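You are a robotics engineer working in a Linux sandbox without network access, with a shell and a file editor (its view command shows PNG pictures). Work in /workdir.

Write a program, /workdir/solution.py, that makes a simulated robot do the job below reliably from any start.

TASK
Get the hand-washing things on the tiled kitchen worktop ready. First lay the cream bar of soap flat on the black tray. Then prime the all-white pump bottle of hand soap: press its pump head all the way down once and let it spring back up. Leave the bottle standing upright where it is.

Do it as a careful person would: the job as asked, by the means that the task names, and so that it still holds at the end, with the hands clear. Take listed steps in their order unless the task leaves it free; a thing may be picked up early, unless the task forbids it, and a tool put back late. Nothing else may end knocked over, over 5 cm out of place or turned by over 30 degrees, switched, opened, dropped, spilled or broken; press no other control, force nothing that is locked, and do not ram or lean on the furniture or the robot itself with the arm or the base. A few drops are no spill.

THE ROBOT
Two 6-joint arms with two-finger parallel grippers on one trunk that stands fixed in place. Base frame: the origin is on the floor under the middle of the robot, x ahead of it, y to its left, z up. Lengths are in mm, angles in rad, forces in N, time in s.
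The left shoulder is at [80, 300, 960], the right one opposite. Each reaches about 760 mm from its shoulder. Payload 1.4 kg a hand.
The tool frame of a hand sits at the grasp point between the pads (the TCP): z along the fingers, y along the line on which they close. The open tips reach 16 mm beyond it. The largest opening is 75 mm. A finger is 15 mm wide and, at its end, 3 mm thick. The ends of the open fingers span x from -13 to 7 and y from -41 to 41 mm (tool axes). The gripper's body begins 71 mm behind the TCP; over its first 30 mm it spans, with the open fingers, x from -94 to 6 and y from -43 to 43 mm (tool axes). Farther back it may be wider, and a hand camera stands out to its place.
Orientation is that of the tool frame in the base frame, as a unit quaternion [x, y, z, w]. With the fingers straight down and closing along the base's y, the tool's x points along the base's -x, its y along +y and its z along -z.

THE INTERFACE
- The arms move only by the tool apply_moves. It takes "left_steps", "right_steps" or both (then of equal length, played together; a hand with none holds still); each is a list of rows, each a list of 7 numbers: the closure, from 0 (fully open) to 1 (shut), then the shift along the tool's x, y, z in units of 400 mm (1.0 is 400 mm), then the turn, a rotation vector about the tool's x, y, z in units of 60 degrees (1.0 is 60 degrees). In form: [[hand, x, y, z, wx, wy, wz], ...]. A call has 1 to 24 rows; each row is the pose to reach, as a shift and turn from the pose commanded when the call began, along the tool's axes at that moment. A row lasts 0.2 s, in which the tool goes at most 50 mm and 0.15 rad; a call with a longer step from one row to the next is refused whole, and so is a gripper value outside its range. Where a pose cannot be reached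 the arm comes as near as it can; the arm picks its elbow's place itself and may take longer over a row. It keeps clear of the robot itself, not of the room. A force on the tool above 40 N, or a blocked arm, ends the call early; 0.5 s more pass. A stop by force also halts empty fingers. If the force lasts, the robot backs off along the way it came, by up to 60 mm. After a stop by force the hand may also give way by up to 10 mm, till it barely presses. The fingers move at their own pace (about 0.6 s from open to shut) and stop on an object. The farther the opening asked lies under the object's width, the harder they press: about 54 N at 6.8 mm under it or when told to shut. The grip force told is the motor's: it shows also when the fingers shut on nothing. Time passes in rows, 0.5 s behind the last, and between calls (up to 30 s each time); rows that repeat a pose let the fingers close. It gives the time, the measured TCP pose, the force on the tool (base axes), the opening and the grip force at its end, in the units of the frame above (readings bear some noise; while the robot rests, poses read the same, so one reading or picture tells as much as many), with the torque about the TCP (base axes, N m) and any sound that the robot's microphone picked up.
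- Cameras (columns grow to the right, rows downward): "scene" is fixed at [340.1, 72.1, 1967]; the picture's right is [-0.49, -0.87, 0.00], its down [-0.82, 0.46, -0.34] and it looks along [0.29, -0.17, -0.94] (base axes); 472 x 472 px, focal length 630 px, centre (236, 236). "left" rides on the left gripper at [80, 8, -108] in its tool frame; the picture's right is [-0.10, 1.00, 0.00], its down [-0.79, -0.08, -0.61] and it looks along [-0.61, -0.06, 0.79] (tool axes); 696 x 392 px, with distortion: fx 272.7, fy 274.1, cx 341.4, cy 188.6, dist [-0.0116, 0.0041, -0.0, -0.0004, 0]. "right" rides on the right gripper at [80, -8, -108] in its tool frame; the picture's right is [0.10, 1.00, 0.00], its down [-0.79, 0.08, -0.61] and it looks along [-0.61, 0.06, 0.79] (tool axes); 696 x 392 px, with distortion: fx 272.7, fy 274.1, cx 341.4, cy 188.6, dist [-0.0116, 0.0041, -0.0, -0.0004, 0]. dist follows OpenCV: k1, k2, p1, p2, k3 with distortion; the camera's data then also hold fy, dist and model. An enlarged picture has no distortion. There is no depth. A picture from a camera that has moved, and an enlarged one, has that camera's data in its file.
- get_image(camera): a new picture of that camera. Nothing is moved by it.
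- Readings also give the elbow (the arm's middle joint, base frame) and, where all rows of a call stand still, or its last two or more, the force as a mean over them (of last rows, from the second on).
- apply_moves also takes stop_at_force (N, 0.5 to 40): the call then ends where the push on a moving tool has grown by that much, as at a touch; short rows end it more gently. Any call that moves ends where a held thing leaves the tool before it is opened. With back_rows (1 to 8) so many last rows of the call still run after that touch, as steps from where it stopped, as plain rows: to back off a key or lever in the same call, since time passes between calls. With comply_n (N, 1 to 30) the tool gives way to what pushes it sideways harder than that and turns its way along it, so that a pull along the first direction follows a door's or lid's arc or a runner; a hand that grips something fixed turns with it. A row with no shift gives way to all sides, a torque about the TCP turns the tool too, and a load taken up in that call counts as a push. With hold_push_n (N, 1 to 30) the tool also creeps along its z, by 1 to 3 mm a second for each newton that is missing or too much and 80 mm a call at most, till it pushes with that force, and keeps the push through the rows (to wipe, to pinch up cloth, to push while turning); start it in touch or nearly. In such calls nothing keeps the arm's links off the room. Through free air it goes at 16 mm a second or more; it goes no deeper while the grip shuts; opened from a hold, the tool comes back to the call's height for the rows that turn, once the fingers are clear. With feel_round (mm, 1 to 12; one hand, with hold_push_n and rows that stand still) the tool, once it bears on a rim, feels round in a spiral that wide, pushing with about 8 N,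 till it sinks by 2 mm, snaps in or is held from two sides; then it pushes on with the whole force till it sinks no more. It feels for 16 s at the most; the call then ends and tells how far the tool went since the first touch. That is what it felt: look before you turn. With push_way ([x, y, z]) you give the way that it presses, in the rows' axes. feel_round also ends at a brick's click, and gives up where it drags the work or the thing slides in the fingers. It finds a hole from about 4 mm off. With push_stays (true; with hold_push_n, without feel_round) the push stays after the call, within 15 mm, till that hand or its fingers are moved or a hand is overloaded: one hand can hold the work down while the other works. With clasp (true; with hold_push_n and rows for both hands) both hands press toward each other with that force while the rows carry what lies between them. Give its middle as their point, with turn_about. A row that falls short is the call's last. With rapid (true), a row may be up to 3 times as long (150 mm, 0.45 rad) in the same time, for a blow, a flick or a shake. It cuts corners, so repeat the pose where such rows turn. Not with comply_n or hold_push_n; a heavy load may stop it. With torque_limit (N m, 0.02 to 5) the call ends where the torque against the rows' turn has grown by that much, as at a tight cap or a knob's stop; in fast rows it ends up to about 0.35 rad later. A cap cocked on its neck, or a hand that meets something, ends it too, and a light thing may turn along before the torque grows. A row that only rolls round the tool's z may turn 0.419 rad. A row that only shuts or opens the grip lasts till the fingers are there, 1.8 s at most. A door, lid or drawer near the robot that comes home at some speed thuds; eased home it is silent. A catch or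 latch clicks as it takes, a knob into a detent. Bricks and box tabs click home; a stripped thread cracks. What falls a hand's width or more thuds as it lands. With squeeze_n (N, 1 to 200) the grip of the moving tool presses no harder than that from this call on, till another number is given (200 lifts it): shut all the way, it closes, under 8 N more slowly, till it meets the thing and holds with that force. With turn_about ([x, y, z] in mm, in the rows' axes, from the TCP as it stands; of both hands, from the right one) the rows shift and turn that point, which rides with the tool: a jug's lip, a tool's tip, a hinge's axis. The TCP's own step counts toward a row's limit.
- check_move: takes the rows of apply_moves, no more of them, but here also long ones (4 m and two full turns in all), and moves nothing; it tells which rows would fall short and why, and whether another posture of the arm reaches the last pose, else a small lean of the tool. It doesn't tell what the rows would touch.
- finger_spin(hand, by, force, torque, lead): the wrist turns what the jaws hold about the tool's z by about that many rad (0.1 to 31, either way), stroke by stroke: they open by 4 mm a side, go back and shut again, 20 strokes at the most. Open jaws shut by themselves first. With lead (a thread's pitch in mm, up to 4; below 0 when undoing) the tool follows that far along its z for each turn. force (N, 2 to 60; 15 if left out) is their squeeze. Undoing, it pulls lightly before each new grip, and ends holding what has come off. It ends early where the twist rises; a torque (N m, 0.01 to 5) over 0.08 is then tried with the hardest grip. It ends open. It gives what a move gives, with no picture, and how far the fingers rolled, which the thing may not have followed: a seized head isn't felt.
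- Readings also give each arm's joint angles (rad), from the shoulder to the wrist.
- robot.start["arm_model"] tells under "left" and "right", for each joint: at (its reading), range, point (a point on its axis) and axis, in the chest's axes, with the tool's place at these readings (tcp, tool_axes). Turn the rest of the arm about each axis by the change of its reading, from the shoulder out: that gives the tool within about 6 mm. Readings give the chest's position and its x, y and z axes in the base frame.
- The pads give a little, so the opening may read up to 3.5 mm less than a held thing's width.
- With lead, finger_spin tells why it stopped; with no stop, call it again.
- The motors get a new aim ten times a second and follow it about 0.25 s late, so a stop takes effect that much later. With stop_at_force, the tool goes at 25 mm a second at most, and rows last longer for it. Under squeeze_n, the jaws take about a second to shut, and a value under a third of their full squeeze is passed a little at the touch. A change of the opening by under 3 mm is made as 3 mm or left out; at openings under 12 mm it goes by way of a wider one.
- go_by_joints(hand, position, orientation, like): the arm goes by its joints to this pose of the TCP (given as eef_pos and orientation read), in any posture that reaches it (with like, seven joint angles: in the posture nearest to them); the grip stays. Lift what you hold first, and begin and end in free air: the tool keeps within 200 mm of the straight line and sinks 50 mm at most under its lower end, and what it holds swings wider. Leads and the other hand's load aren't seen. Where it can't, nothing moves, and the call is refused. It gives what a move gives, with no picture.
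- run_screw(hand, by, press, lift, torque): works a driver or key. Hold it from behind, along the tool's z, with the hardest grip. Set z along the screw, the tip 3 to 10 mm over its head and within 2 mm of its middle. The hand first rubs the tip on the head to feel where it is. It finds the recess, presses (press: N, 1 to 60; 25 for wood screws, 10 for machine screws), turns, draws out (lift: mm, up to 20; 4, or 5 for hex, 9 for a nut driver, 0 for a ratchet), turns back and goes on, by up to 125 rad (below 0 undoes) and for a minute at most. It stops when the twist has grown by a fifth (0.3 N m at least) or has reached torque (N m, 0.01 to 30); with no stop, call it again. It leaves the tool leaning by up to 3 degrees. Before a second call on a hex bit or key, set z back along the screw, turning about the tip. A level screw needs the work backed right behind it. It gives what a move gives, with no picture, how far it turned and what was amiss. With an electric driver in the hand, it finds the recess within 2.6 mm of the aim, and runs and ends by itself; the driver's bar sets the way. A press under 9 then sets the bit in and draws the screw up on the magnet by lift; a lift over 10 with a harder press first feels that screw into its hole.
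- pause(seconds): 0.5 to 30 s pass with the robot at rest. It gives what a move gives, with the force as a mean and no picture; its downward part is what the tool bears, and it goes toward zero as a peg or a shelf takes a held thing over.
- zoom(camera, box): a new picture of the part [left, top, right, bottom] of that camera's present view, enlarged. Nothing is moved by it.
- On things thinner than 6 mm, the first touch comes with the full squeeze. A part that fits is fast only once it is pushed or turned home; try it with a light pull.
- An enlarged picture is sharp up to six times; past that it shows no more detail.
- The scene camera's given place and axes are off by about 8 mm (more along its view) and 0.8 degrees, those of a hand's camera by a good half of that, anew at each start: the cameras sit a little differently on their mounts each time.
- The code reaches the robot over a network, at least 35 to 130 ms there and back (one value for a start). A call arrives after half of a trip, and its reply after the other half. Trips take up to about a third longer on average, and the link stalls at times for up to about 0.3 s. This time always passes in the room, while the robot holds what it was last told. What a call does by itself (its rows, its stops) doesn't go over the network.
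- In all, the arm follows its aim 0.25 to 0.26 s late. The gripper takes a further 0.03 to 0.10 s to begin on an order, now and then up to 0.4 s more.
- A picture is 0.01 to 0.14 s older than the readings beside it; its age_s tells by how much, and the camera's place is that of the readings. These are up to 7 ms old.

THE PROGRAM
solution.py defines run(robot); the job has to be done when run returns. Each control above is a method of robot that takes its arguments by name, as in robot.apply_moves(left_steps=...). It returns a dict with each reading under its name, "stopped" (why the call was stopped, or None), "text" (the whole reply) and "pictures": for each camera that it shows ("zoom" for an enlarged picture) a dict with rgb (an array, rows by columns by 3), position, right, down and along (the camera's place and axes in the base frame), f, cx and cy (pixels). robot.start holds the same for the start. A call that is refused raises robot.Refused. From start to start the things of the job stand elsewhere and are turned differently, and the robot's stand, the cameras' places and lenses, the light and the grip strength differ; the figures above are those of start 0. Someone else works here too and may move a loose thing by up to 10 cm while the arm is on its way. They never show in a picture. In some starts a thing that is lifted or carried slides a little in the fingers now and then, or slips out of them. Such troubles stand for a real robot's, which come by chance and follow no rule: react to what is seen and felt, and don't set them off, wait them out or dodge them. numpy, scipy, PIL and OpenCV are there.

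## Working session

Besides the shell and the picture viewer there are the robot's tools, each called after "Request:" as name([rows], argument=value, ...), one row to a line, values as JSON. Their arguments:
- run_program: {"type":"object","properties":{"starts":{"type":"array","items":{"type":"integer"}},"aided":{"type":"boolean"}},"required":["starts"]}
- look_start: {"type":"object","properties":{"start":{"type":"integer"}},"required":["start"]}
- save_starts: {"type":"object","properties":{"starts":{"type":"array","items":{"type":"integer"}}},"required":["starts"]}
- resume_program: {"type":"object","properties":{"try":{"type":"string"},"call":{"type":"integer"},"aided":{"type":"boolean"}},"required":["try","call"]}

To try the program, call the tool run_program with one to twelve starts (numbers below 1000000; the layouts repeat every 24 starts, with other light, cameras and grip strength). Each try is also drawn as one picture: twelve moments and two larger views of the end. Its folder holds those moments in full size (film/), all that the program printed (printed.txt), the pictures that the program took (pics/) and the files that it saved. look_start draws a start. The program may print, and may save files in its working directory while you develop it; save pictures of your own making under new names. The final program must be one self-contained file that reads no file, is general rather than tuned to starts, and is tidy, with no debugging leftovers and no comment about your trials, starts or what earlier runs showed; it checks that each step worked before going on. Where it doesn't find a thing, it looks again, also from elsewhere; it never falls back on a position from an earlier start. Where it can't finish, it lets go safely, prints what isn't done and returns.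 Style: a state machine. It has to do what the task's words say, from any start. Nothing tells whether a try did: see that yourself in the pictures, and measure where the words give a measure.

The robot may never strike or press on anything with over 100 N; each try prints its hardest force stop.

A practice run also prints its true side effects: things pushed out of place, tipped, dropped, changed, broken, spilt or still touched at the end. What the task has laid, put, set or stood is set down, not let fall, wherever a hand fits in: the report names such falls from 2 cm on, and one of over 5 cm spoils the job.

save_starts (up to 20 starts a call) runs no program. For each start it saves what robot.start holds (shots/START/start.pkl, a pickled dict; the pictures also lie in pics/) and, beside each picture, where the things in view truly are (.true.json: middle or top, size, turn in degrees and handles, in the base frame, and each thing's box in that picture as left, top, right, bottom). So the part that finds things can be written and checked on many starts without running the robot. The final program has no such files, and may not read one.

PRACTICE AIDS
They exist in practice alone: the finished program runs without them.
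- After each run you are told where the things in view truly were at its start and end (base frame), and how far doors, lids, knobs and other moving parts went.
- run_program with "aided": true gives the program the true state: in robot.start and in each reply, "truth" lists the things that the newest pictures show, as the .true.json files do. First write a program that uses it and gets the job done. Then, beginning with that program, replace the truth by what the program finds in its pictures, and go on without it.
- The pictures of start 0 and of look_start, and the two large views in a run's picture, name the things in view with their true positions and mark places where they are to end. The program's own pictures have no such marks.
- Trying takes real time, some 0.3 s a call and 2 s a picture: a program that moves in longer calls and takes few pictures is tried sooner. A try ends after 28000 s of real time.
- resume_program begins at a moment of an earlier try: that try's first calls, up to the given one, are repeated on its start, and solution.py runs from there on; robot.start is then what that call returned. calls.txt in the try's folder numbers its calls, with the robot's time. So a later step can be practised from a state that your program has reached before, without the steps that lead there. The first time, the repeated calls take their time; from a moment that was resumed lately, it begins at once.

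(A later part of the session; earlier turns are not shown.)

```bash
cd /workdir && cat parts/p1*.py parts/p2*.py
```

```text
"""Lay the bar of soap flat on the tray, then prime the pump bottle with one full stroke.

Places are kept in the frame of the overhead camera. Each arm is tied to that frame by
finding the worktop's tile pattern in its own camera. Lengths are in mm, angles in rad.
"""
import copy
import itertools
from dataclasses import dataclass

import cv2
import numpy as np
from scipy.optimize import least_squares, minimize
from scipy.spatial.transform import Rotation

DEG = np.pi / 180
UP = np.array([0.0, 0.0, 1.0])

# The worktop and the things on it.
TOP = 880.0
FRONT = 520.0
BACK = 1000.0
SOAP_HALF = np.array([37.5, 24.0])
SOAP_HEIGHT = 24.0
SOAP_CORNER = 10.0
SOAP_WEIGHT = 0.8
TRAY_HALF = np.array([150.0, 100.0])
TRAY_CORNER = 18.0
TRAY_FLOOR = TOP + 5
TRAY_RIM = TOP + 18
TRAY_WALL = 6.0
BOTTLE_HALF = np.array([25.0, 25.0])
BOTTLE_HEIGHT = 120.0
PUMP_HEIGHT = 172.0
PUMP_RADIUS = 11.5
SPOUT = 45.0
PUMP_STROKE = 13.0
HEAD = TRAY_FLOOR + PUMP_HEIGHT
TOUCH_FORCE = 2.5
PRESS_FORCE = 25.0
PRESS_OPENING = 8.0

# The arm: links from the shoulder to the wrist, and places in the tool frame.
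LINKS = np.array([[0.0, 0.0, 264.0], [-60.0, 0.0, 245.0], [0.0, 0.0, 74.0]])
SHOULDER = np.array([20.0, 0.0, 0.0])
WRIST_TO_TCP = np.array([44.0, 0.0, 166.0])
STIFFNESS = np.array([80e3, 80e3, 80e3, 10e3, 10e3, 10e3])  # N mm / rad
PLAY = np.radians([0.15, 1.0, 0.3, 0.4, 0.2, 0.2])  # how far friction keeps a joint behind its aim
LEAST_BEND = 0.34  # a straighter arm truly reaches no farther, and strays from its readings
SAG = 0.45  # the empty hand hangs as if it bore so many newtons
TIP = np.array([3.0, 0.0, 16.0])
UNDERSIDE = 7.0  # the x of the fingers' flat side
OPENING = 75.0


class Trouble(Exception):
    """A step did not work out."""


class NotInSight(Trouble):
    """A thing was not found."""


# ---------------------------------------------------------------- geometry

def turn(axis, angle):
    """Rotation matrices about the x (0), y (1) or z (2) axis."""
    angle = np.asarray(angle, float)
    i, j = (axis + 1) % 3, (axis + 2) % 3
    R = np.zeros(angle.shape + (3, 3))
    R[..., axis, axis] = 1
    R[..., i, i] = R[..., j, j] = np.cos(angle)
    R[..., j, i] = np.sin(angle)
    R[..., i, j] = -np.sin(angle)
    return R


def apply(R, v):
    return np.einsum('...ij,...j->...i', R, v)


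def transposed(R):
    return np.swapaxes(R, -1, -2)


def matrix(rotvec):
    rotvec = np.asarray(rotvec, float)
    return Rotation.from_rotvec(rotvec.reshape(-1, 3)).as_matrix().reshape(rotvec.shape + (3,))


def rotvec(R):
    return Rotation.from_matrix(R.reshape(-1, 3, 3)).as_rotvec().reshape(R.shape[:-1])


def attitude(heading, tilt, roll=0.0):
    """Tool axes for fingers that lean by tilt from straight down toward heading."""
    return turn(2, heading) @ turn(1, np.pi - np.asarray(tilt)) @ turn(2, roll)


def level(heading):
    """The level unit vector with this heading."""
    heading = np.asarray(heading, float)
    return np.stack([np.cos(heading), np.sin(heading), 0 * heading], -1)


def half_turns(angle):
    """The angle less whole half turns, between -90 and 90 degrees."""
    return (angle + np.pi / 2) % np.pi - np.pi / 2


def combinations(*values):
    """All combinations of the values, as one flat array for each."""
    return [a.ravel() for a in np.meshgrid(*values, indexing='ij')]


def local(place, points):
    """Level coordinates of points along and across a thing at place = (x, y, yaw)."""
    place = np.asarray(place, float)
    d = points[..., :2] - place[..., :2]
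    c, s = np.cos(place[..., 2]), np.sin(place[..., 2])
    return np.stack([c * d[..., 0] + s * d[..., 1], c * d[..., 1] - s * d[..., 0]], -1)


def placed(place, points):
    """Points given relative to a thing at place = (x, y, yaw), in the base frame."""
    place = np.asarray(place, float)
    return apply(turn(2, place[..., 2]), points) + place * [1, 1, 0]


def outside(uv, half, corner):
    """Signed distance from a rectangle with rounded corners."""
    d = np.abs(uv) - half + corner
    return np.linalg.norm(np.maximum(d, 0), axis=-1) + np.minimum(d.max(-1), 0) - corner


def outline(half, corner, z=0.0, steps=4):
    """Corner points of a level rectangle with rounded corners."""
    arcs = []
    for k, sign in enumerate(([1, 1], [-1, 1], [-1, -1], [1, -1])):
        arc = corner * level((k + np.linspace(0, 1, steps)) * np.pi / 2)
        arcs.append(arc + np.r_[(half - corner) * sign, z])
    return np.concatenate(arcs)


class Kinematics:
    """Closed-form model of one arm; all joint angles are zero when it points straight up."""
    JOINTS = [0, 1, 3, 4, 5, 6]
    ZERO = np.array([0, 0, 0, 0, np.pi / 2, 0])
    STRAIGHT = np.arctan2(-LINKS[1, 0], LINKS[1, 2])

    def __init__(self, start, hand):
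        model = start['arm_model'][hand]
        mirror = np.sign(model['axis'][0][2])
        self.sign = np.array([mirror, 1, 1, 1, mirror, mirror])
        self.base = np.r_[model['point'][0][:2], model['point'][1][2]] + start['chest position']
        ends = [self.angles(end) for end in np.transpose(model['range'])]
        self.low, self.high = np.min(ends, 0), np.max(ends, 0)
        self.low[2] = self.STRAIGHT + LEAST_BEND

    def angles(self, readings):
        return (np.asarray(readings)[self.JOINTS] - self.ZERO) * self.sign

    def chain(self, q):
        """Tool place and axes, and a point on each joint's axis with its direction."""
        yaw = turn(2, q[..., 0])
        points = [np.broadcast_to(self.base, q.shape[:-1] + (3,)), self.base + yaw @ SHOULDER]
        for link, pitch in zip(LINKS, np.moveaxis(np.cumsum(q[..., 1:4], -1), -1, 0)):
            frame = yaw @ turn(1, pitch)
            points.append(points[-1] + frame @ link)
        R = frame @ turn(0, q[..., 4]) @ turn(2, q[..., 5])
        axes = [yaw[..., 2]] + 3 * [yaw[..., 1]] + [frame[..., 0], R[..., 2]]
        return points[-1] + R @ WRIST_TO_TCP, R, np.stack(points + points[-1:], -2), np.stack(axes, -2)

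    def forward(self, q):
        return self.chain(q)[:2]

    def jacobian(self, q, point=np.zeros(3)):
        p, R, points, axes = self.chain(q)
        lever = (p + apply(R, point))[..., None, :] - points
        return transposed(np.concatenate([np.cross(axes, lever), axes], -1))

    def inverse(self, p, R):
        """Joint angles for a tool pose, with the elbow up; straight where it is too far."""
        wrist = p - R @ WRIST_TO_TCP - self.base
        yaw = np.arctan2(wrist[..., 1], wrist[..., 0])
        M = turn(2, -yaw) @ R
        pitch = np.arctan2(M[..., 0, 2], M[..., 2, 2]) % (2 * np.pi)
        swing = -np.arcsin(np.clip(M[..., 1, 2], -1, 1))
        roll = np.arctan2(M[..., 1, 0], M[..., 1, 1])
        out = np.hypot(wrist[..., 0], wrist[..., 1]) - SHOULDER[0] - LINKS[2, 2] * np.sin(pitch)
        rise = wrist[..., 2] - LINKS[2, 2] * np.cos(pitch)
        upper, fore = np.linalg.norm(LINKS[:2], axis=1)
        bend = np.arccos(np.clip((out ** 2 + rise ** 2 - upper ** 2 - fore ** 2) / (2 * upper * fore), -1, 1))
        shoulder = np.arctan2(out, rise) - np.arctan2(fore * np.sin(bend), upper + fore * np.cos(bend))
        elbow = bend + self.STRAIGHT
        return np.stack([yaw, shoulder, elbow, pitch - shoulder - elbow, swing, roll], -1)

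    def bent(self, q):
        """The posture with the elbow kept from straight and the hand's height and attitude as they are."""
        return q + np.multiply.outer(np.maximum(self.low[2] - q[..., 2], 0), [0, -0.49, 1, -0.51, 0, 0])

    def give(self, q, force, point=TIP):
        """How far the soft joints' aims have to lead for this point of the hand to push upward with this force."""
        return self.jacobian(q, point)[..., 2, :] * np.asarray(force)[..., None] / STIFFNESS

    def slack(self, q):
        """How far the joints are from their limits."""
        return np.minimum(q - self.low, self.high - q).min(-1)

    def bearing(self, p):
        return np.arctan2(p[..., 1] - self.base[1], p[..., 0] - self.base[0])

    def distance(self, p):
        return np.linalg.norm(p[..., :2] - self.base[:2], axis=-1)


# ---------------------------------------------------------------- pictures

NO_BALLS = np.zeros((0, 4))


def blur(image, sigma):
    return cv2.GaussianBlur(image, (0, 0), sigma)


def detail(image, seen, fine, coarse):
    """What a plan shows between two sizes of grain, where it is seen."""
    weight = seen.astype(np.float32)
    a, b = (blur(image * weight, size) / np.maximum(blur(weight, size), 1e-3) for size in (fine, coarse))
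    return (a - b) * weight


def sample(image, uv):
    """The image's values at these pixel places."""
    flat = np.reshape(uv, (-1, 2)).astype(np.float32)
    maps = np.resize(flat, (-(-len(flat) // 256), 256, 2))
    values = cv2.remap(image, maps, None, cv2.INTER_LINEAR, borderMode=cv2.BORDER_REPLICATE)
    return values.reshape((-1,) + image.shape[2:])[:len(flat)].reshape(uv.shape[:-1] + image.shape[2:])


class View:
    """A picture with its camera. Its tones are brightness, blueness and redness, as logarithms."""

    def __init__(self, picture):
        r, g, b = np.moveaxis(np.log(picture['rgb'].astype(np.float32) + 12), -1, 0)
        self.tones = np.dstack([(r + g) / 2, b - (r + g) / 2, r - g])
        self.size = np.array(r.shape[::-1])
        self.p = np.array(picture['position'], float)
        self.R = Rotation.from_matrix(np.c_[picture['right'], picture['down'], picture['along']]).as_matrix()
        self.focal = np.array([picture['f'], picture.get('fy', picture['f'])])
        self.centre = np.array([picture['cx'], picture['cy']]) - 0.5
        self.k1, self.k2 = picture.get('dist', (0, 0))[:2]
        self.hidden = None

    def moved(self, p, R):
        view = copy.copy(self)
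        view.p, view.R = p, R
        return view

    def behind(self, balls):
        """The view without what these balls (x, y, z, radius) hide."""
        view = copy.copy(self)
        view.hidden = np.zeros(self.tones.shape[:2], np.float32)
        depths = (balls[:, :3] - self.p) @ self.R[:, 2]
        for (u, v), radius, depth in zip(self.project(balls[:, :3]), balls[:, 3], depths):
            if depth > radius:
                cv2.circle(view.hidden, (round(u), round(v)), round(self.focal[0] * radius / depth), 1, -1)
        return view

    def stretch(self, xy):
        r2 = np.minimum((xy ** 2).sum(-1, keepdims=True), 4)
        return 1 + self.k1 * r2 + self.k2 * r2 ** 2

    def project(self, points):
        d = (points - self.p) @ self.R
        xy = d[..., :2] / np.maximum(d[..., 2:], 1)
        return xy * self.stretch(xy) * self.focal + self.centre

    def ray(self, uv):
        xy = (uv - self.centre) / self.focal
        xy = xy / self.stretch(xy)
        return np.concatenate([xy, np.ones_like(xy[..., :1])], -1) @ self.R.T

    def shows(self, uv):
        inside = ((uv > 1) & (uv < self.size - 2)).all(-1)
        return inside if self.hidden is None else inside & (sample(self.hidden, uv) == 0)

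    def scale(self, point):
        """Pixels to a millimetre at this point."""
        return self.focal[0] / np.linalg.norm(point - self.p)

    def plan(self, points):
        """The tones at these points, and which of them are in view."""
        uv = self.project(points)
        return sample(self.tones, uv), self.shows(uv)


def ground(step, z):
    """A grid over the part of the worktop that matters."""
    x, y = np.meshgrid(np.arange(420, 1080, step), np.arange(-560, 440, step), indexing='ij')
    return np.dstack([x, y, np.full(x.shape, z)])


def stencil(half, corner, yaw, step, grow=0.0):
    """The cells of a plan that a rounded rectangle covers, grown by some millimetres."""
    n = int((np.hypot(*half) + 30) / step)
    cells = np.dstack(np.meshgrid(*2 * [np.arange(-n, n + 1) * step], indexing='ij'))
    return (outside(local([0, 0, yaw], cells), half, corner) < grow).astype(np.float32)


def mean_under(image, mask):
    return cv2.filter2D(image, -1, mask / mask.sum(), borderType=cv2.BORDER_REPLICATE)


def peaks(scores, points, yaws, count, apart):
    """The best (score, place) pairs in plans of scores, one plan for each yaw."""
    best, which = np.max(scores, 0), np.argmax(scores, 0)
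    best[(points[..., 0] < FRONT) | (points[..., 0] > BACK)] = -np.inf
    places = []
    for _ in range(count):
        cell = np.unravel_index(best.argmax(), best.shape)
        places.append((best[cell], np.r_[points[cell][:2], yaws[which[cell]]]))
        best[np.linalg.norm(points - points[cell], axis=-1) < apart] = -np.inf
    return places


# ---------------------------------------------------------------- finding things

def block(half, corner, low, high, bevel):
    """The corner points of an upright block with rounded edges."""
    rings = []
    for angle in np.radians([0, 45, 90]):
        inset, rise = bevel * (1 - np.cos(angle)), bevel * (1 - np.sin(angle))
        rings += [outline(half - inset, max(corner - inset, 0), z) for z in (low + rise, high - rise)]
    return np.concatenate(rings)


def drum(radius, low, high):
    return np.concatenate([outline(np.full(2, radius), radius, z, steps=6) for z in (low, high)])


SOAP_SHAPE = [block(SOAP_HALF, SOAP_CORNER, 0, SOAP_HEIGHT, 9)]
TRAY_SHAPE = [outline(TRAY_HALF - 0.8, TRAY_CORNER, TRAY_RIM - TOP - 2)]
BOTTLE_SHAPE = [block(BOTTLE_HALF, 7, 0, BOTTLE_HEIGHT, 5), drum(PUMP_RADIUS, PUMP_HEIGHT - 11, PUMP_HEIGHT),
                drum(13.5, BOTTLE_HEIGHT + 10, BOTTLE_HEIGHT + 24)]
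NEAR_BOTTLE_SHAPE = [block(BOTTLE_HALF, 7, BOTTLE_HEIGHT - 45, BOTTLE_HEIGHT + 3, 7), *BOTTLE_SHAPE[1:],
                     drum(4, BOTTLE_HEIGHT, PUMP_HEIGHT - 5), drum(4, 0, SPOUT - 7)[:, ::-1] + (PUMP_HEIGHT - 5) * UP]


def shares(shape):
    """How many points stand for the outline of each part: more for the larger ones."""
    sizes = np.array([np.linalg.norm(np.ptp(part, axis=0)) for part in shape])
    return np.round((64 + 32 * len(shape)) * sizes / sizes.sum()).astype(int)


def silhouette(view, shape, place, base):
    """Pixels along the outline of a thing made of convex parts, and their outward normals."""
    hulls = []
    for part in shape:
        corners = view.project(placed(place, part) + base * UP).astype(np.float32)
        corners = cv2.convexHull(corners, clockwise=False)[:, 0]
        sides = np.roll(corners, -1, 0) - corners
        lengths = np.linalg.norm(sides, axis=1) + 1e-6
        hulls.append((corners, sides, lengths, sides[:, ::-1] * [1, -1] / lengths[:, None]))
    points, normals = [], []
    for hull, count in zip(hulls, shares(shape)):
        corners, sides, lengths, outward = hull
        ends = np.cumsum(lengths)
        along = (np.arange(count) + 0.5) / count * ends[-1]
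        k = np.searchsorted(ends, along)
        uv = corners[k] + sides[k] * (1 - (ends[k] - along) / lengths[k])[:, None]
        seen = view.shows(uv)
        for other in hulls:
            if other is not hull:
                seen &= ((uv[:, None] - other[0]) * other[3]).sum(-1).max(1) > 0
        points.append(uv[seen])
        normals.append(outward[k][seen])
    return np.concatenate(points), np.concatenate(normals)


def share_in_sight(view, shape, place, base):
    """How much of a thing's outline the view would show."""
    return len(silhouette(view, shape, place, base)[0]) / shares(shape).sum()


def fit_outline(view, shape, guess, merit, spread, offsets=([0], [0], [0], [0]), gaps=(3.5, 1.2)):
    """The place and base height at which the outline has most merit, and that merit.

    The search begins at the guess (x, y, yaw, base height) with all combinations of the offsets.
    merit(inner, outer) judges the tones at a coarse and then a fine gap to both sides of the outline.
    """
    spread = np.array(spread, float)
    free = np.flatnonzero(spread)
    scale = view.scale(guess[[0, 1, 3]])
    states = list(guess + np.transpose(combinations(*offsets)))
    for gap, keep, share in zip(gaps, (3, 1), (1.0, 0.3)):
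        gap = max(gap * scale, 1.3)
        tones = blur(view.tones, gap / 1.5)

        def loss(step, start):
            state = start.copy()
            state[free] += step * spread[free] * share
            uv, normals = silhouette(view, shape, state[:3], state[3])
            if len(uv) < 20:
                return 0.0
            return -np.mean(merit(sample(tones, uv - gap * normals), sample(tones, uv + gap * normals)))

        simplex = np.vstack([np.zeros(len(free)), np.eye(len(free))])
        fits = []
        for state in sorted(states, key=lambda s: loss(simplex[0], s))[:keep]:
            found = minimize(loss, simplex[0], (state,), 'Nelder-Mead',
                             options=dict(initial_simplex=simplex, xatol=0.06, fatol=1))
            state[free] += found.x * spread[free] * share
            fits.append((found.fun, state))
        least, state = min(fits, key=lambda fit: fit[0])
        states = [state]
    return state[:3], state[3], -least


def contrast(inner, outer):
    """How clearly two sets of tones differ, from 0 to 1."""
    return np.tanh(np.linalg.norm((inner - outer) * [5, 10, 10], axis=-1))


def tray_places(view):
    """Likely places of the tray: a dark rectangle with a bright surround."""
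    points = ground(4.0, TRAY_RIM)
    tones, seen = view.plan(points)
    dark = np.where(seen, tones[..., 0] < np.percentile(tones[seen, 0], 85) - 0.85, 0.5).astype(np.float32)
    yaws = np.arange(0, 180, 4) * DEG
    scores = []
    for yaw in yaws:
        core, inner, outer = (stencil(TRAY_HALF, TRAY_CORNER, yaw, 4.0, grow) for grow in (-25, 0, 20))
        scores.append(mean_under(dark, core) + mean_under(dark, inner - core) - 2 * mean_under(dark, outer - inner))
    return peaks(scores, points, yaws, 2, 80)


def fit_tray(view, guess, rise=0):
    """The tray's place near the guess, the height it seems to stand at, and a merit."""
    return fit_outline(view, TRAY_SHAPE, np.r_[guess, TOP], lambda inner, outer: np.tanh((outer - inner)[:, 0]),
                       (5, 5, 0.04, rise))


def tile_tones(view):
    """The usual brightness of the tiles, their usual blueness and that of the white ones."""
    tones = view.tones[::4, ::4].reshape(-1, 3)
    tones = tones[tones[:, 0] > np.percentile(tones[:, 0], 92) - 0.3]
    return np.median(tones[:, 0]), np.median(tones[:, 1]), np.percentile(tones[:, 1], 95)


def soap_places(view):
    """Likely places of the soap: a bright patch of one even colour, as yellow as most tiles."""
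    bright, usual, _ = tile_tones(view)
    points = ground(2.0, TOP + SOAP_HEIGHT - 5)
    rows, columns = np.nonzero(view.shows(view.project(points)))
    points = points[rows.min():rows.max() + 1, columns.min():columns.max() + 1]
    tones, seen = view.plan(points)
    tones = blur(tones, 0.8)
    yaws = np.arange(0, 180, 15) * DEG
    scores = []
    for yaw in yaws:
        mask = stencil(SOAP_HALF, SOAP_CORNER, yaw, 2.0, -4)
        mean = mean_under(tones, mask)
        spread = np.sqrt(np.maximum(mean_under(tones ** 2, mask) - mean ** 2, 0))
        odd = np.maximum(np.abs(mean[..., 1] - usual + 0.02) - 0.08, 0) + np.maximum(bright - 0.1 - mean[..., 0], 0) / 3
        scores.append(-(spread @ [0.1, 1, 0.5]) - 0.3 * odd - 0.2 * mean_under(1 - seen.astype(np.float32), mask))
    return peaks(scores, points, yaws, 2, 50)


def fit_soap(view, guess, base, shift=5.0):
    """The soap's place near the guess, and a merit: a clear outline round one even colour."""
    def merit(inner, outer):
        usual = np.median(inner, 0)
        uneven = np.abs(inner[:, 1] - usual[1]) / 0.1 + 3 * np.maximum(usual[0] - inner[:, 0] - 0.3, 0)
        return contrast(inner, outer) - np.tanh(uneven ** 2)

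    offsets = np.outer([shift, shift, 0.15], [-1, 0, 1])
    place, _, merit = fit_outline(view, SOAP_SHAPE, np.r_[guess, base], merit, (5, 5, 0.1, 0), (*offsets, [0]))
    top = np.dstack(np.broadcast_arrays(np.arange(-29.0, 30)[:, None], np.arange(-16, 17), base + SOAP_HEIGHT - 2))
    tones, seen = view.plan(placed(place, top))
    return place, merit - 50 * np.abs(detail(tones[..., 1], seen, 1.2, 4)).sum() / max(seen.sum(), 1)


def bottle_places(view, tray):
    """Likely places of the bottle: a white upright block, looked for on the tray first."""
    bright, _, white = tile_tones(view)
    tones = blur(view.tones, 0.8)
    whiteness = np.exp(-(np.minimum(tones[..., 1] - white + 0.03, 0) / 0.09) ** 2) * (tones[..., 0] > bright - 0.8)
    points = ground(5.0, TRAY_FLOOR)
    ring = level(np.arange(10) * np.pi / 5)
    heights = np.linspace(0, BOTTLE_HEIGHT, 6)[:, None, None] * UP

    def white_at(offsets):
        uv = view.project(points[:, :, None] + offsets.reshape(-1, 3))
        return (sample(whiteness.astype(np.float32), uv) * view.shows(uv)).mean(-1)

    on_tray = outside(local(tray, points), TRAY_HALF, TRAY_CORNER) < -25
    score = white_at(heights + 20 * ring) - 0.6 * white_at(heights + 48 * ring) + 0.3 * on_tray
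    return peaks([score], points, [0.0], 5, 60)


def fit_bottle(view, guess):
    """The bottle's place near the guess, and a merit: whiter or brighter than what lies behind."""
    def merit(inner, outer):
        return np.tanh(np.maximum((inner - outer) @ [1, 4, 0], 0))

    offsets = [-6, 0, 6], [-6, 0, 6], np.arange(0, 90, 15) * DEG, [0]
    place, _, merit = fit_outline(view, BOTTLE_SHAPE, np.r_[guess, TRAY_FLOOR], merit, (5, 5, 0.1, 0), offsets)
    return place, merit


def fit_pump(view, head, yaw):
    """The middle of the pump head's top as a hand's camera sees it near the given point, and a merit.

    The spout points across one of the sides of the bottle, which is turned by yaw.
    """
    scale, turns, sizes = view.scale(head), np.arange(4) * np.pi / 2, [1]
    for gap, reach in (2.0, 21), (1.2, 5), (0.8, 2):
        steps = np.arange(-reach, reach + 0.1, 0.6 * gap)
        tones, shifts = blur(view.tones, scale * gap / 2), np.transpose(combinations(steps, steps))
        trials = []
        for spout, size in itertools.product(yaw + turns, sizes):
            point = view.p + (head - view.p) / size
            uv, normals = silhouette(view, NEAR_BOTTLE_SHAPE, np.r_[point[:2], spout], point[2] - PUMP_HEIGHT)
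            if len(uv) < 40:
                return head, 0.0
            uv = uv + scale * shifts[:, None]
            inner, outer = (sample(tones, uv + side * scale * gap * normals) for side in (-1, 1))
            odd = inner - np.median(inner, -2, keepdims=True)
            odd[..., 0] = np.minimum(odd[..., 0] + 0.5, 0) / 2
            merits = ((contrast(inner, outer) - np.tanh((odd ** 2).sum(-1) / 0.15 ** 2)) * view.shows(uv)).mean(1)
            merits -= (shifts ** 2).sum(1) / 60 ** 2
            trials.append((merits.max(), spout, point, shifts[merits.argmax()]))
        merit, yaw, point, shift = max(trials, key=lambda trial: trial[0])
        ray = view.ray(view.project(point) + scale * shift)
        head = view.p + ray * np.linalg.norm(point - view.p) / np.linalg.norm(ray)
        turns, sizes = np.array([-0.07, 0, 0.07]), [0.96, 1, 1.04]
    return head, merit
```

```bash
cd /workdir && cat parts/p3*.py parts/p4*.py
```

```text
class Tiles:
    """The worktop's tile pattern as seen from above; it tells where a hand's camera truly is."""
    STEP = 1.5
    PATCH = 15

    def __init__(self, views):
        self.points = ground(self.STEP, TOP)
        self.pattern = np.zeros(self.points.shape[:2], np.float32)
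        self.seen = np.zeros(self.pattern.shape, bool)
        tiled = np.zeros(self.pattern.shape, np.uint8)
        for view in views:
            tones, seen = view.plan(self.points)
            bright, usual, _ = tile_tones(view)
            self.pattern[seen] = self.grain(tones, seen)[seen]
            tiled[seen] = ((tones[..., 0] > bright - 0.5) & (tones[..., 2] < 0.25))[seen]
            self.seen |= seen
        tiled = cv2.morphologyEx(tiled, cv2.MORPH_CLOSE, np.ones((9, 9), np.uint8))
        self.tiled = cv2.morphologyEx(tiled, cv2.MORPH_OPEN, np.ones((15, 15), np.uint8))
        self.room_map = cv2.distanceTransform(self.tiled, cv2.DIST_L2, 5) * self.STEP

    def grain(self, tones, seen):
        return detail(tones[..., 1], seen, 1.5 / self.STEP, 10 / self.STEP)

    def room(self, points):
        """How far these points lie inside the tiled top, away from sink, hob, tray and edge."""
        return sample(self.room_map, ((points[..., :2] - self.points[0, 0, :2]) / self.STEP)[..., ::-1])

    def in_sight(self, view, points):
        """Which points of the worktop a hand's camera sees from near and steeply enough."""
        d = points - view.p
        near = np.hypot(d[..., 0], d[..., 1]) < min(330, 5.5 * (view.p[2] - TOP))
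        return near & (d @ view.R[:, 2] > 20) & view.shows(view.project(points))

    def matches(self, view, search):
        """Where patches of the picture fall on the worktop, and where they are in the pattern."""
        half, n = self.PATCH, int(search / self.STEP)
        seen = self.in_sight(view, self.points)
        grain = self.grain(view.plan(self.points)[0], seen)
        whole = cv2.blur(seen.astype(np.float32), (2 * half + 1,) * 2, borderType=cv2.BORDER_CONSTANT) > 0.9
        pattern = np.pad(self.pattern, n)
        pairs = []
        for i, j in np.argwhere(whole[::11, ::11]) * 11:
            patch = grain[i - half:i + half + 1, j - half:j + half + 1]
            if patch.shape != (2 * half + 1,) * 2 or patch.std() < 0.008:
                continue
            area = pattern[i - half:i + half + 1 + 2 * n, j - half:j + half + 1 + 2 * n]
            likeness = cv2.matchTemplate(area, patch, cv2.TM_CCOEFF_NORMED)
            a, b = np.unravel_index(likeness.argmax(), likeness.shape)
            if likeness[a, b] > 0.55 and 0 < a < 2 * n and 0 < b < 2 * n:
                before, peak, after = np.transpose([likeness[a - 1:a + 2, b], likeness[a, b - 1:b + 2]])
                shift = np.array([a, b]) - n + 0.5 * (before - after) / np.minimum(before - 2 * peak + after, -1e-6)
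                pairs.append((self.points[i, j], self.points[i, j] + np.r_[shift * self.STEP, 0]))
        return np.reshape(pairs, (-1, 2, 3)).transpose(1, 0, 2)

    @staticmethod
    def resect(view, expected, seen_at, truly_at, tolerance):
        """The view moved so that most patches fall on their places, and how many of them do."""
        rays = (seen_at - view.p) @ view.R
        rng = np.random.default_rng(0)

        def misses(p, R):
            d = rays @ R.T
            return (p + d * (TOP - p[2]) / np.minimum(d[:, 2:], -1e-3) - truly_at)[:, :2]

        agree, pose = np.zeros(len(rays), bool), None
        for _ in range(250 if len(rays) >= 6 else 0):
            k = rng.choice(len(rays), 3, replace=False)
            _, turns, shifts = cv2.solveP3P(truly_at[k] - view.p, rays[k, :2] / rays[k, 2:], np.eye(3), None,
                                            cv2.SOLVEPNP_AP3P)
            for r, t in zip(turns, shifts):
                R = cv2.Rodrigues(r)[0].T
                p = view.p - R @ t.ravel()
                if np.linalg.norm(p - expected.p) < 70 and np.trace(R.T @ expected.R) > 1 + 2 * np.cos(13 * DEG):
                    near = np.linalg.norm(misses(p, R), axis=1) < tolerance
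                    if near.sum() > agree.sum():
                        agree, pose = near, (p, R)
        if agree.sum() < 6:
            return view, 0

        def nudged(v):
            return pose[0] + v[:3], matrix(v[3:] / 150) @ pose[1]

        best = least_squares(lambda v: misses(*nudged(v))[agree].ravel(), np.zeros(6), loss='soft_l1',
                             f_scale=tolerance / 4)
        return view.moved(*nudged(best.x)), agree.sum()

    def locate(self, expected):
        """The view from where it was truly taken, or None if too few tiles are known again."""
        for pitch, rise in (0, 0), (4, 0), (-4, 0), (0, -15), (0, 15), (4, -15), (-4, 15), (8, 0), (-8, 0):
            view = expected.moved(expected.p + rise * UP, expected.R @ turn(0, pitch * DEG))
            for search, tolerance in (50, 5), (14, 3), (6, 1.5):
                seen_at, truly_at = self.matches(view, search)
                view, count = self.resect(view, expected, seen_at, truly_at, tolerance)
                if not count:
                    break
            if count >= max(20, 0.5 * len(seen_at)):
                return view
        return None


FINGER_EDGE = np.array([[7, 45.7, -18.7], [7, 42.4, -4.7], [7, 39.5, 12.5], [5, 38.8, 16], [1, 37.2, 15.7],
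                        [-9.5, 37.4, 10.3], [-29, 37.8, -12.7]])


def finger_offset(views):
    """How far the open fingers seem to lie from their place, in views given in the tool frame."""
    steps = np.r_[np.arange(0.1, 2, 0.15), np.arange(2.25, 4, 0.3), np.arange(4.2, 6, 0.12)]
    edge, ahead = (np.transpose([np.interp(steps + lead, range(len(FINGER_EDGE)), c) for c in FINGER_EDGE.T])
                   for lead in (0, 0.02))
    edge, ahead = (np.stack([points, points * [1, -1, 1]]) for points in (edge, ahead))
    along = views[0].project(ahead) - views[0].project(edge)
    normals = along[..., ::-1] * [1, -1] / np.linalg.norm(along, axis=-1, keepdims=True)
    tones = [blur(view.tones, 0.8) for view in views]

    def merit(offsets, gap):
        uv = views[0].project(edge + offsets[..., None, None, :])
        return np.mean([contrast(sample(t, uv - gap * normals) / 3, sample(t, uv + gap * normals) / 3).mean((-1, -2))
                        for t in tones], 0)

    across = np.arange(-14, 14.1, 1.0)
    offsets = np.transpose(combinations(across, across, np.arange(-15, 16, 3.0))) @ views[0].R.T
    best = offsets[merit(offsets, 1.8).argmax()]
    found = minimize(lambda offset: -merit(offset, 1.0), best, method='Nelder-Mead',
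                     options=dict(initial_simplex=best + np.eye(4, 3), xatol=0.1, fatol=1))
    return found.x, -found.fun


# ---------------------------------------------------------------- moving an arm

# The hand as balls (x, y, z, radius) in the tool frame; a finger's y counts from its pad.
FINGER_BALLS = np.array([[3, 1, 13, 3], [2, 2, 3, 4.5], [0, 3, -8, 6], [-1, 4, -20, 7], [-2, 8, -35, 8],
                         [-6, 1, 9, 3], [-3, 13, -52, 9], [-3, 17, -66, 9], [-17, 2, -4, 4], [-30, 4, -22, 6],
                         [-52, 8, -42, 8], [-75, 14, -62, 12]])
BODY_BALLS = np.r_[np.transpose(combinations([-86, -44, -2], [-35, 0, 35], [-79], [9])),
                   np.transpose(combinations([-82, -6], [-32, 32], [-97], [13])),
                   [[80, -10, -108, 19], [80, 10, -108, 19], [55, 0, -115, 14], [28, 0, -118, 15],
                    [-44, 0, -125, 36], [-44, 0, -166, 40]]]
FOREARM_RADIUS = 39.0
LEEWAY = 12.0


def hand_balls(opening):
    fingers = [(FINGER_BALLS + [0, opening / 2, 0, 0]) * [1, side, 1, 1] for side in (1, -1)]
    return np.vstack(fingers + [BODY_BALLS])


def line(poses, steps):
    """Poses along straight legs through the given ones, without the first."""
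    poses = np.asarray(poses, float)
    shares = np.linspace(0, 1, steps + 1)[1:, None]
    return np.concatenate([a + (b - a) * shares for a, b in zip(poses[:-1], poses[1:])])


def tool_frame(pose):
    """Place and axes of the tool for a pose: the fingertip's x, y, z, then heading, tilt and roll."""
    R = attitude(pose[..., 3], pose[..., 4], pose[..., 5])
    return pose[..., :3] - R @ TIP, R


def poses_at(points, heading, tilt, roll=0.0):
    return np.stack(np.broadcast_arrays(*np.moveaxis(points, -1, 0), heading, tilt, roll), -1)


def raised(pose, height):
    return pose + np.multiply.outer(height, [0, 0, 1, 0, 0, 0])


class Calibration:
    """How an arm truly stands: offsets of its six joints and its base, which vary with posture."""
    STEADY = np.r_[np.radians([1.2, 1.0, 1.2, 3.5, 2.5, 2.5]), 16, 16, 4] ** 2
    VARYING = np.r_[np.full(3, 0.4 * DEG), np.full(3, 0.8 * DEG), 1.5, 1.5, 1] ** 2
    NOISE = np.r_[0.8, 0.8, 0.8, np.full(3, 0.4 * DEG)] ** 2
    REACH = 0.7

    def __init__(self, kinematics):
        self.kinematics = kinematics
        self.postures, self.frames, self.weights = np.zeros((0, 6)), [], np.zeros((0, 9))

    def covariance(self, q):
        likeness = np.exp(-((q[..., None, :] - self.postures) ** 2).sum(-1) / (2 * self.REACH ** 2))
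        return self.STEADY + likeness[..., None] * self.VARYING

    def offsets(self, q):
        return (self.covariance(q) * self.weights).sum(-2)

    def frame(self, q):
        """The true place and axes of the tool at these joint readings."""
        offsets = self.offsets(q)
        p, R = self.kinematics.forward(q + offsets[..., :6])
        return p + offsets[..., 6:], R

    def readings(self, p, R):
        """The joint readings at which the tool is truly at this place."""
        q = self.kinematics.inverse(p, R)
        for _ in range(3):
            offsets = self.offsets(q)
            q = self.kinematics.inverse(p - offsets[..., 6:], R) - offsets[..., :6]
        return q

    def learn(self, q, p, R):
        """Take in that the tool was seen at this place with these joint readings."""
        self.postures, self.weights = np.vstack([self.postures, q]), np.vstack([self.weights, np.zeros(9)])
        self.frames.append((p, R))
        n = len(self.frames)
        seen_p, seen_R = map(np.array, zip(*self.frames))
        for _ in range(3):
            offsets = self.offsets(self.postures)
            p, R = self.frame(self.postures)
            H = np.dstack([self.kinematics.jacobian(self.postures + offsets[:, :6]), np.tile(np.eye(6, 3), (n, 1, 1))])
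            misses = np.c_[seen_p - p, rotvec(seen_R @ transposed(R))] + apply(H, offsets)
            gram = np.einsum('iak,ijk,jbk->iajb', H, self.covariance(self.postures), H).reshape(6 * n, 6 * n)
            shares = np.linalg.solve(gram + np.diag(np.tile(self.NOISE, n)), misses.ravel())
            self.weights = apply(transposed(H), shares.reshape(n, 6))


class Arm:
    """One arm with its gripper and camera. Its poses are true ones, in the overhead camera's frame."""

    def __init__(self, robot, hand):
        self.robot, self.hand = robot, hand
        self.kinematics = Kinematics(robot.start, hand)
        self.calibration = Calibration(self.kinematics)
        self.closure = 0.0
        self.note(robot.start)
        self.aim = self.q
        p, R = self.kinematics.forward(self.q)
        view = View(robot.start['pictures'][hand])
        self.first_view = view.moved(R.T @ (view.p - p), R.T @ view.R)
        self.camera_place = self.first_view.p
        outward = np.sign(self.kinematics.base[1]) * 10 * DEG
        self.home = np.r_[self.kinematics.base[:2] + 320 * level(outward)[:2], 985, outward, 35 * DEG, 0]

    def note(self, reply):
        self.q = self.kinematics.angles(reply[self.hand + '_joint angles'])
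        self.opening = reply[self.hand + '_opening']

    def pose(self):
        p, R = self.calibration.frame(self.q)
        return np.r_[p + R @ TIP, np.arctan2(R[1, 2], R[0, 2]), np.arccos(-R[2, 2]), np.arctan2(R[2, 1], -R[2, 0])]

    def base_offset(self):
        return self.calibration.offsets(self.q)[6:]

    def joints(self, pose):
        """The true joint angles for these poses."""
        p, R = tool_frame(pose)
        return self.kinematics.inverse(p - self.base_offset(), R)

    def readings(self, pose):
        return self.kinematics.bent(self.calibration.readings(*tool_frame(pose)))

    def holds_soap(self):
        return self.closure == 1 and 2 * SOAP_HALF[1] - 8 < self.opening < 2 * SOAP_HALF[1] + 12

    def balls(self):
        """The arm and what it holds as generous balls (x, y, z, radius)."""
        p, R, joints, _ = self.kinematics.chain(self.q + self.calibration.offsets(self.q)[:6])
        links, hand = line(joints[1:5], 6), hand_balls(self.opening)
        if self.holds_soap():
            hand = np.r_[hand, [[*TIP, 40]]]
        return np.c_[np.r_[links, p + hand[:, :3] @ R.T] + self.base_offset(),
                     np.r_[np.full(len(links), 50), hand[:, 3] + 10]]

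    def send(self, aims, **options):
        """Play one row for each set of joint aims. Gives why the robot stopped, or None."""
        for first in range(0, len(aims), 24):
            p0, R0 = self.kinematics.forward(self.aim)
            part = self.kinematics.bent(aims[first:first + 24])
            p, R = self.kinematics.forward(part)
            rows = np.c_[np.full(len(p), self.closure), (p - p0) @ R0 / 400, rotvec(R0.T @ R) / (60 * DEG)]
            reply = self.robot.apply_moves(**{self.hand + '_steps': rows.tolist()}, **options)
            self.note(reply)
            self.aim = self.q if reply['stopped'] else part[-1]
            if reply['stopped']:
                return reply['stopped']
        return None

    def follow(self, aims, stride):
        """Go through these joint aims: at most stride mm a row, slowly near full reach, gently at both ends."""
        aims = self.kinematics.bent(np.vstack([self.aim, aims]))
        p, R = self.kinematics.forward(aims)
        lengths = np.max([np.linalg.norm(np.diff(p, axis=0), axis=1),
                          330 * np.linalg.norm(rotvec(transposed(R[:-1]) @ R[1:]), axis=1),
                          160 * np.abs(np.diff(aims, axis=0)).max(1),
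                          10 * stride * np.abs(np.diff(1 / (aims[:, 2] - Kinematics.STRAIGHT)))], 0)
        way = np.r_[0, np.cumsum(lengths + 1e-6)]
        strides = np.r_[0.5, np.ones(int(way[-1] / stride)), 0.5]
        marks = np.r_[np.cumsum(strides) / strides.sum(), 1] * way[-1]
        stopped = self.send(np.transpose([np.interp(marks, way, joint) for joint in aims.T]))
        if stopped:
            raise Trouble(f'the {self.hand} arm {stopped}')

    def sag(self, q):
        """How far the aims have to lead to bear the hand and what it holds."""
        return self.kinematics.give(q, SAG + SOAP_WEIGHT * self.holds_soap())

    def move(self, *poses, stride=30):
        """Move along straight legs through these poses; the aims lead by the joints' friction and sag."""
        goals = self.readings(line([self.pose(), *poses], max(32 // len(poses), 2)))
        lead, aims = self.aim - self.q - self.sag(self.q), []
        for goal, step in zip(goals, np.diff([self.q, *goals], axis=0)):
            lead = np.clip(lead + 3 * step, -PLAY, PLAY)
            aims.append(goal + lead)
        self.follow(aims + self.sag(goals), stride)

    def settle(self, pose, tolerance=2.0):
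        """Shift the aim until the fingertip has come to rest at this pose."""
        goal = self.readings(pose)
        for _ in range(5):
            if np.linalg.norm(self.kinematics.jacobian(goal, TIP)[:3] @ (goal - self.q)) < tolerance:
                break
            self.follow([self.aim + goal - self.q], 10)

    def rise(self, pose):
        """Lift the hand to this pose, wherever a stop may have left its aim, and take the aim up from there."""
        self.move(pose, stride=8)
        for _ in range(6):
            if self.pose()[2] > pose[2] - 5:
                resting = self.q + self.sag(self.q)
                self.aim = np.clip(self.aim, resting - PLAY, resting + PLAY)
                return
            self.follow([self.aim + self.readings(pose) - self.q], 8)
        raise Trouble(f'the {self.hand} hand does not rise')

    def go_home(self):
        """Go the last stretch to the home pose by the joints, which also fixes the aim anew."""
        p, R = tool_frame(self.home)
        self.note(self.robot.go_by_joints(hand=self.hand, position=p.tolist(),
                                          orientation=Rotation.from_matrix(R).as_quat().tolist()))
        self.aim = self.kinematics.inverse(p, R)

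    def grip(self, closure):
        self.closure = closure
        self.send(np.tile(self.aim, (5, 1)))

    def let_go(self):
        """Open the fingers a little if they grip anything."""
        if self.closure == 1 and self.opening > 2:
            self.grip(max(1 - (self.opening + LEEWAY) / OPENING, 0))

    def picture(self):
        """What the hand's camera sees, placed where the arm is thought to be."""
        p, R = self.calibration.frame(self.q)
        view = View(self.robot.get_image(camera=self.hand)['pictures'][self.hand])
        return view.moved(p + R @ self.camera_place, R @ self.first_view.R)

    def find_fingers(self):
        """Correct the camera's place on the hand by where it sees the open fingers."""
        view = self.picture().moved(self.first_view.p, self.first_view.R)
        offset, merit = finger_offset([self.first_view, view])
        if merit > 0.3:
            self.camera_place = self.first_view.p - offset

    def look(self, tiles):
        """A picture from the hand, and whether its tiles told where the hand truly is."""
        p, R = self.calibration.frame(self.q)
        fingers = hand_balls(self.opening)[:2 * len(FINGER_BALLS)]
        expected = self.picture().behind(np.c_[p + fingers[:, :3] @ R.T, fingers[:, 3] + 3])
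        view = tiles.locate(expected)
        if view is None:
            return expected, False
        R = view.R @ self.first_view.R.T
        self.calibration.learn(self.q, view.p - R @ self.camera_place, R)
        return view, True
```

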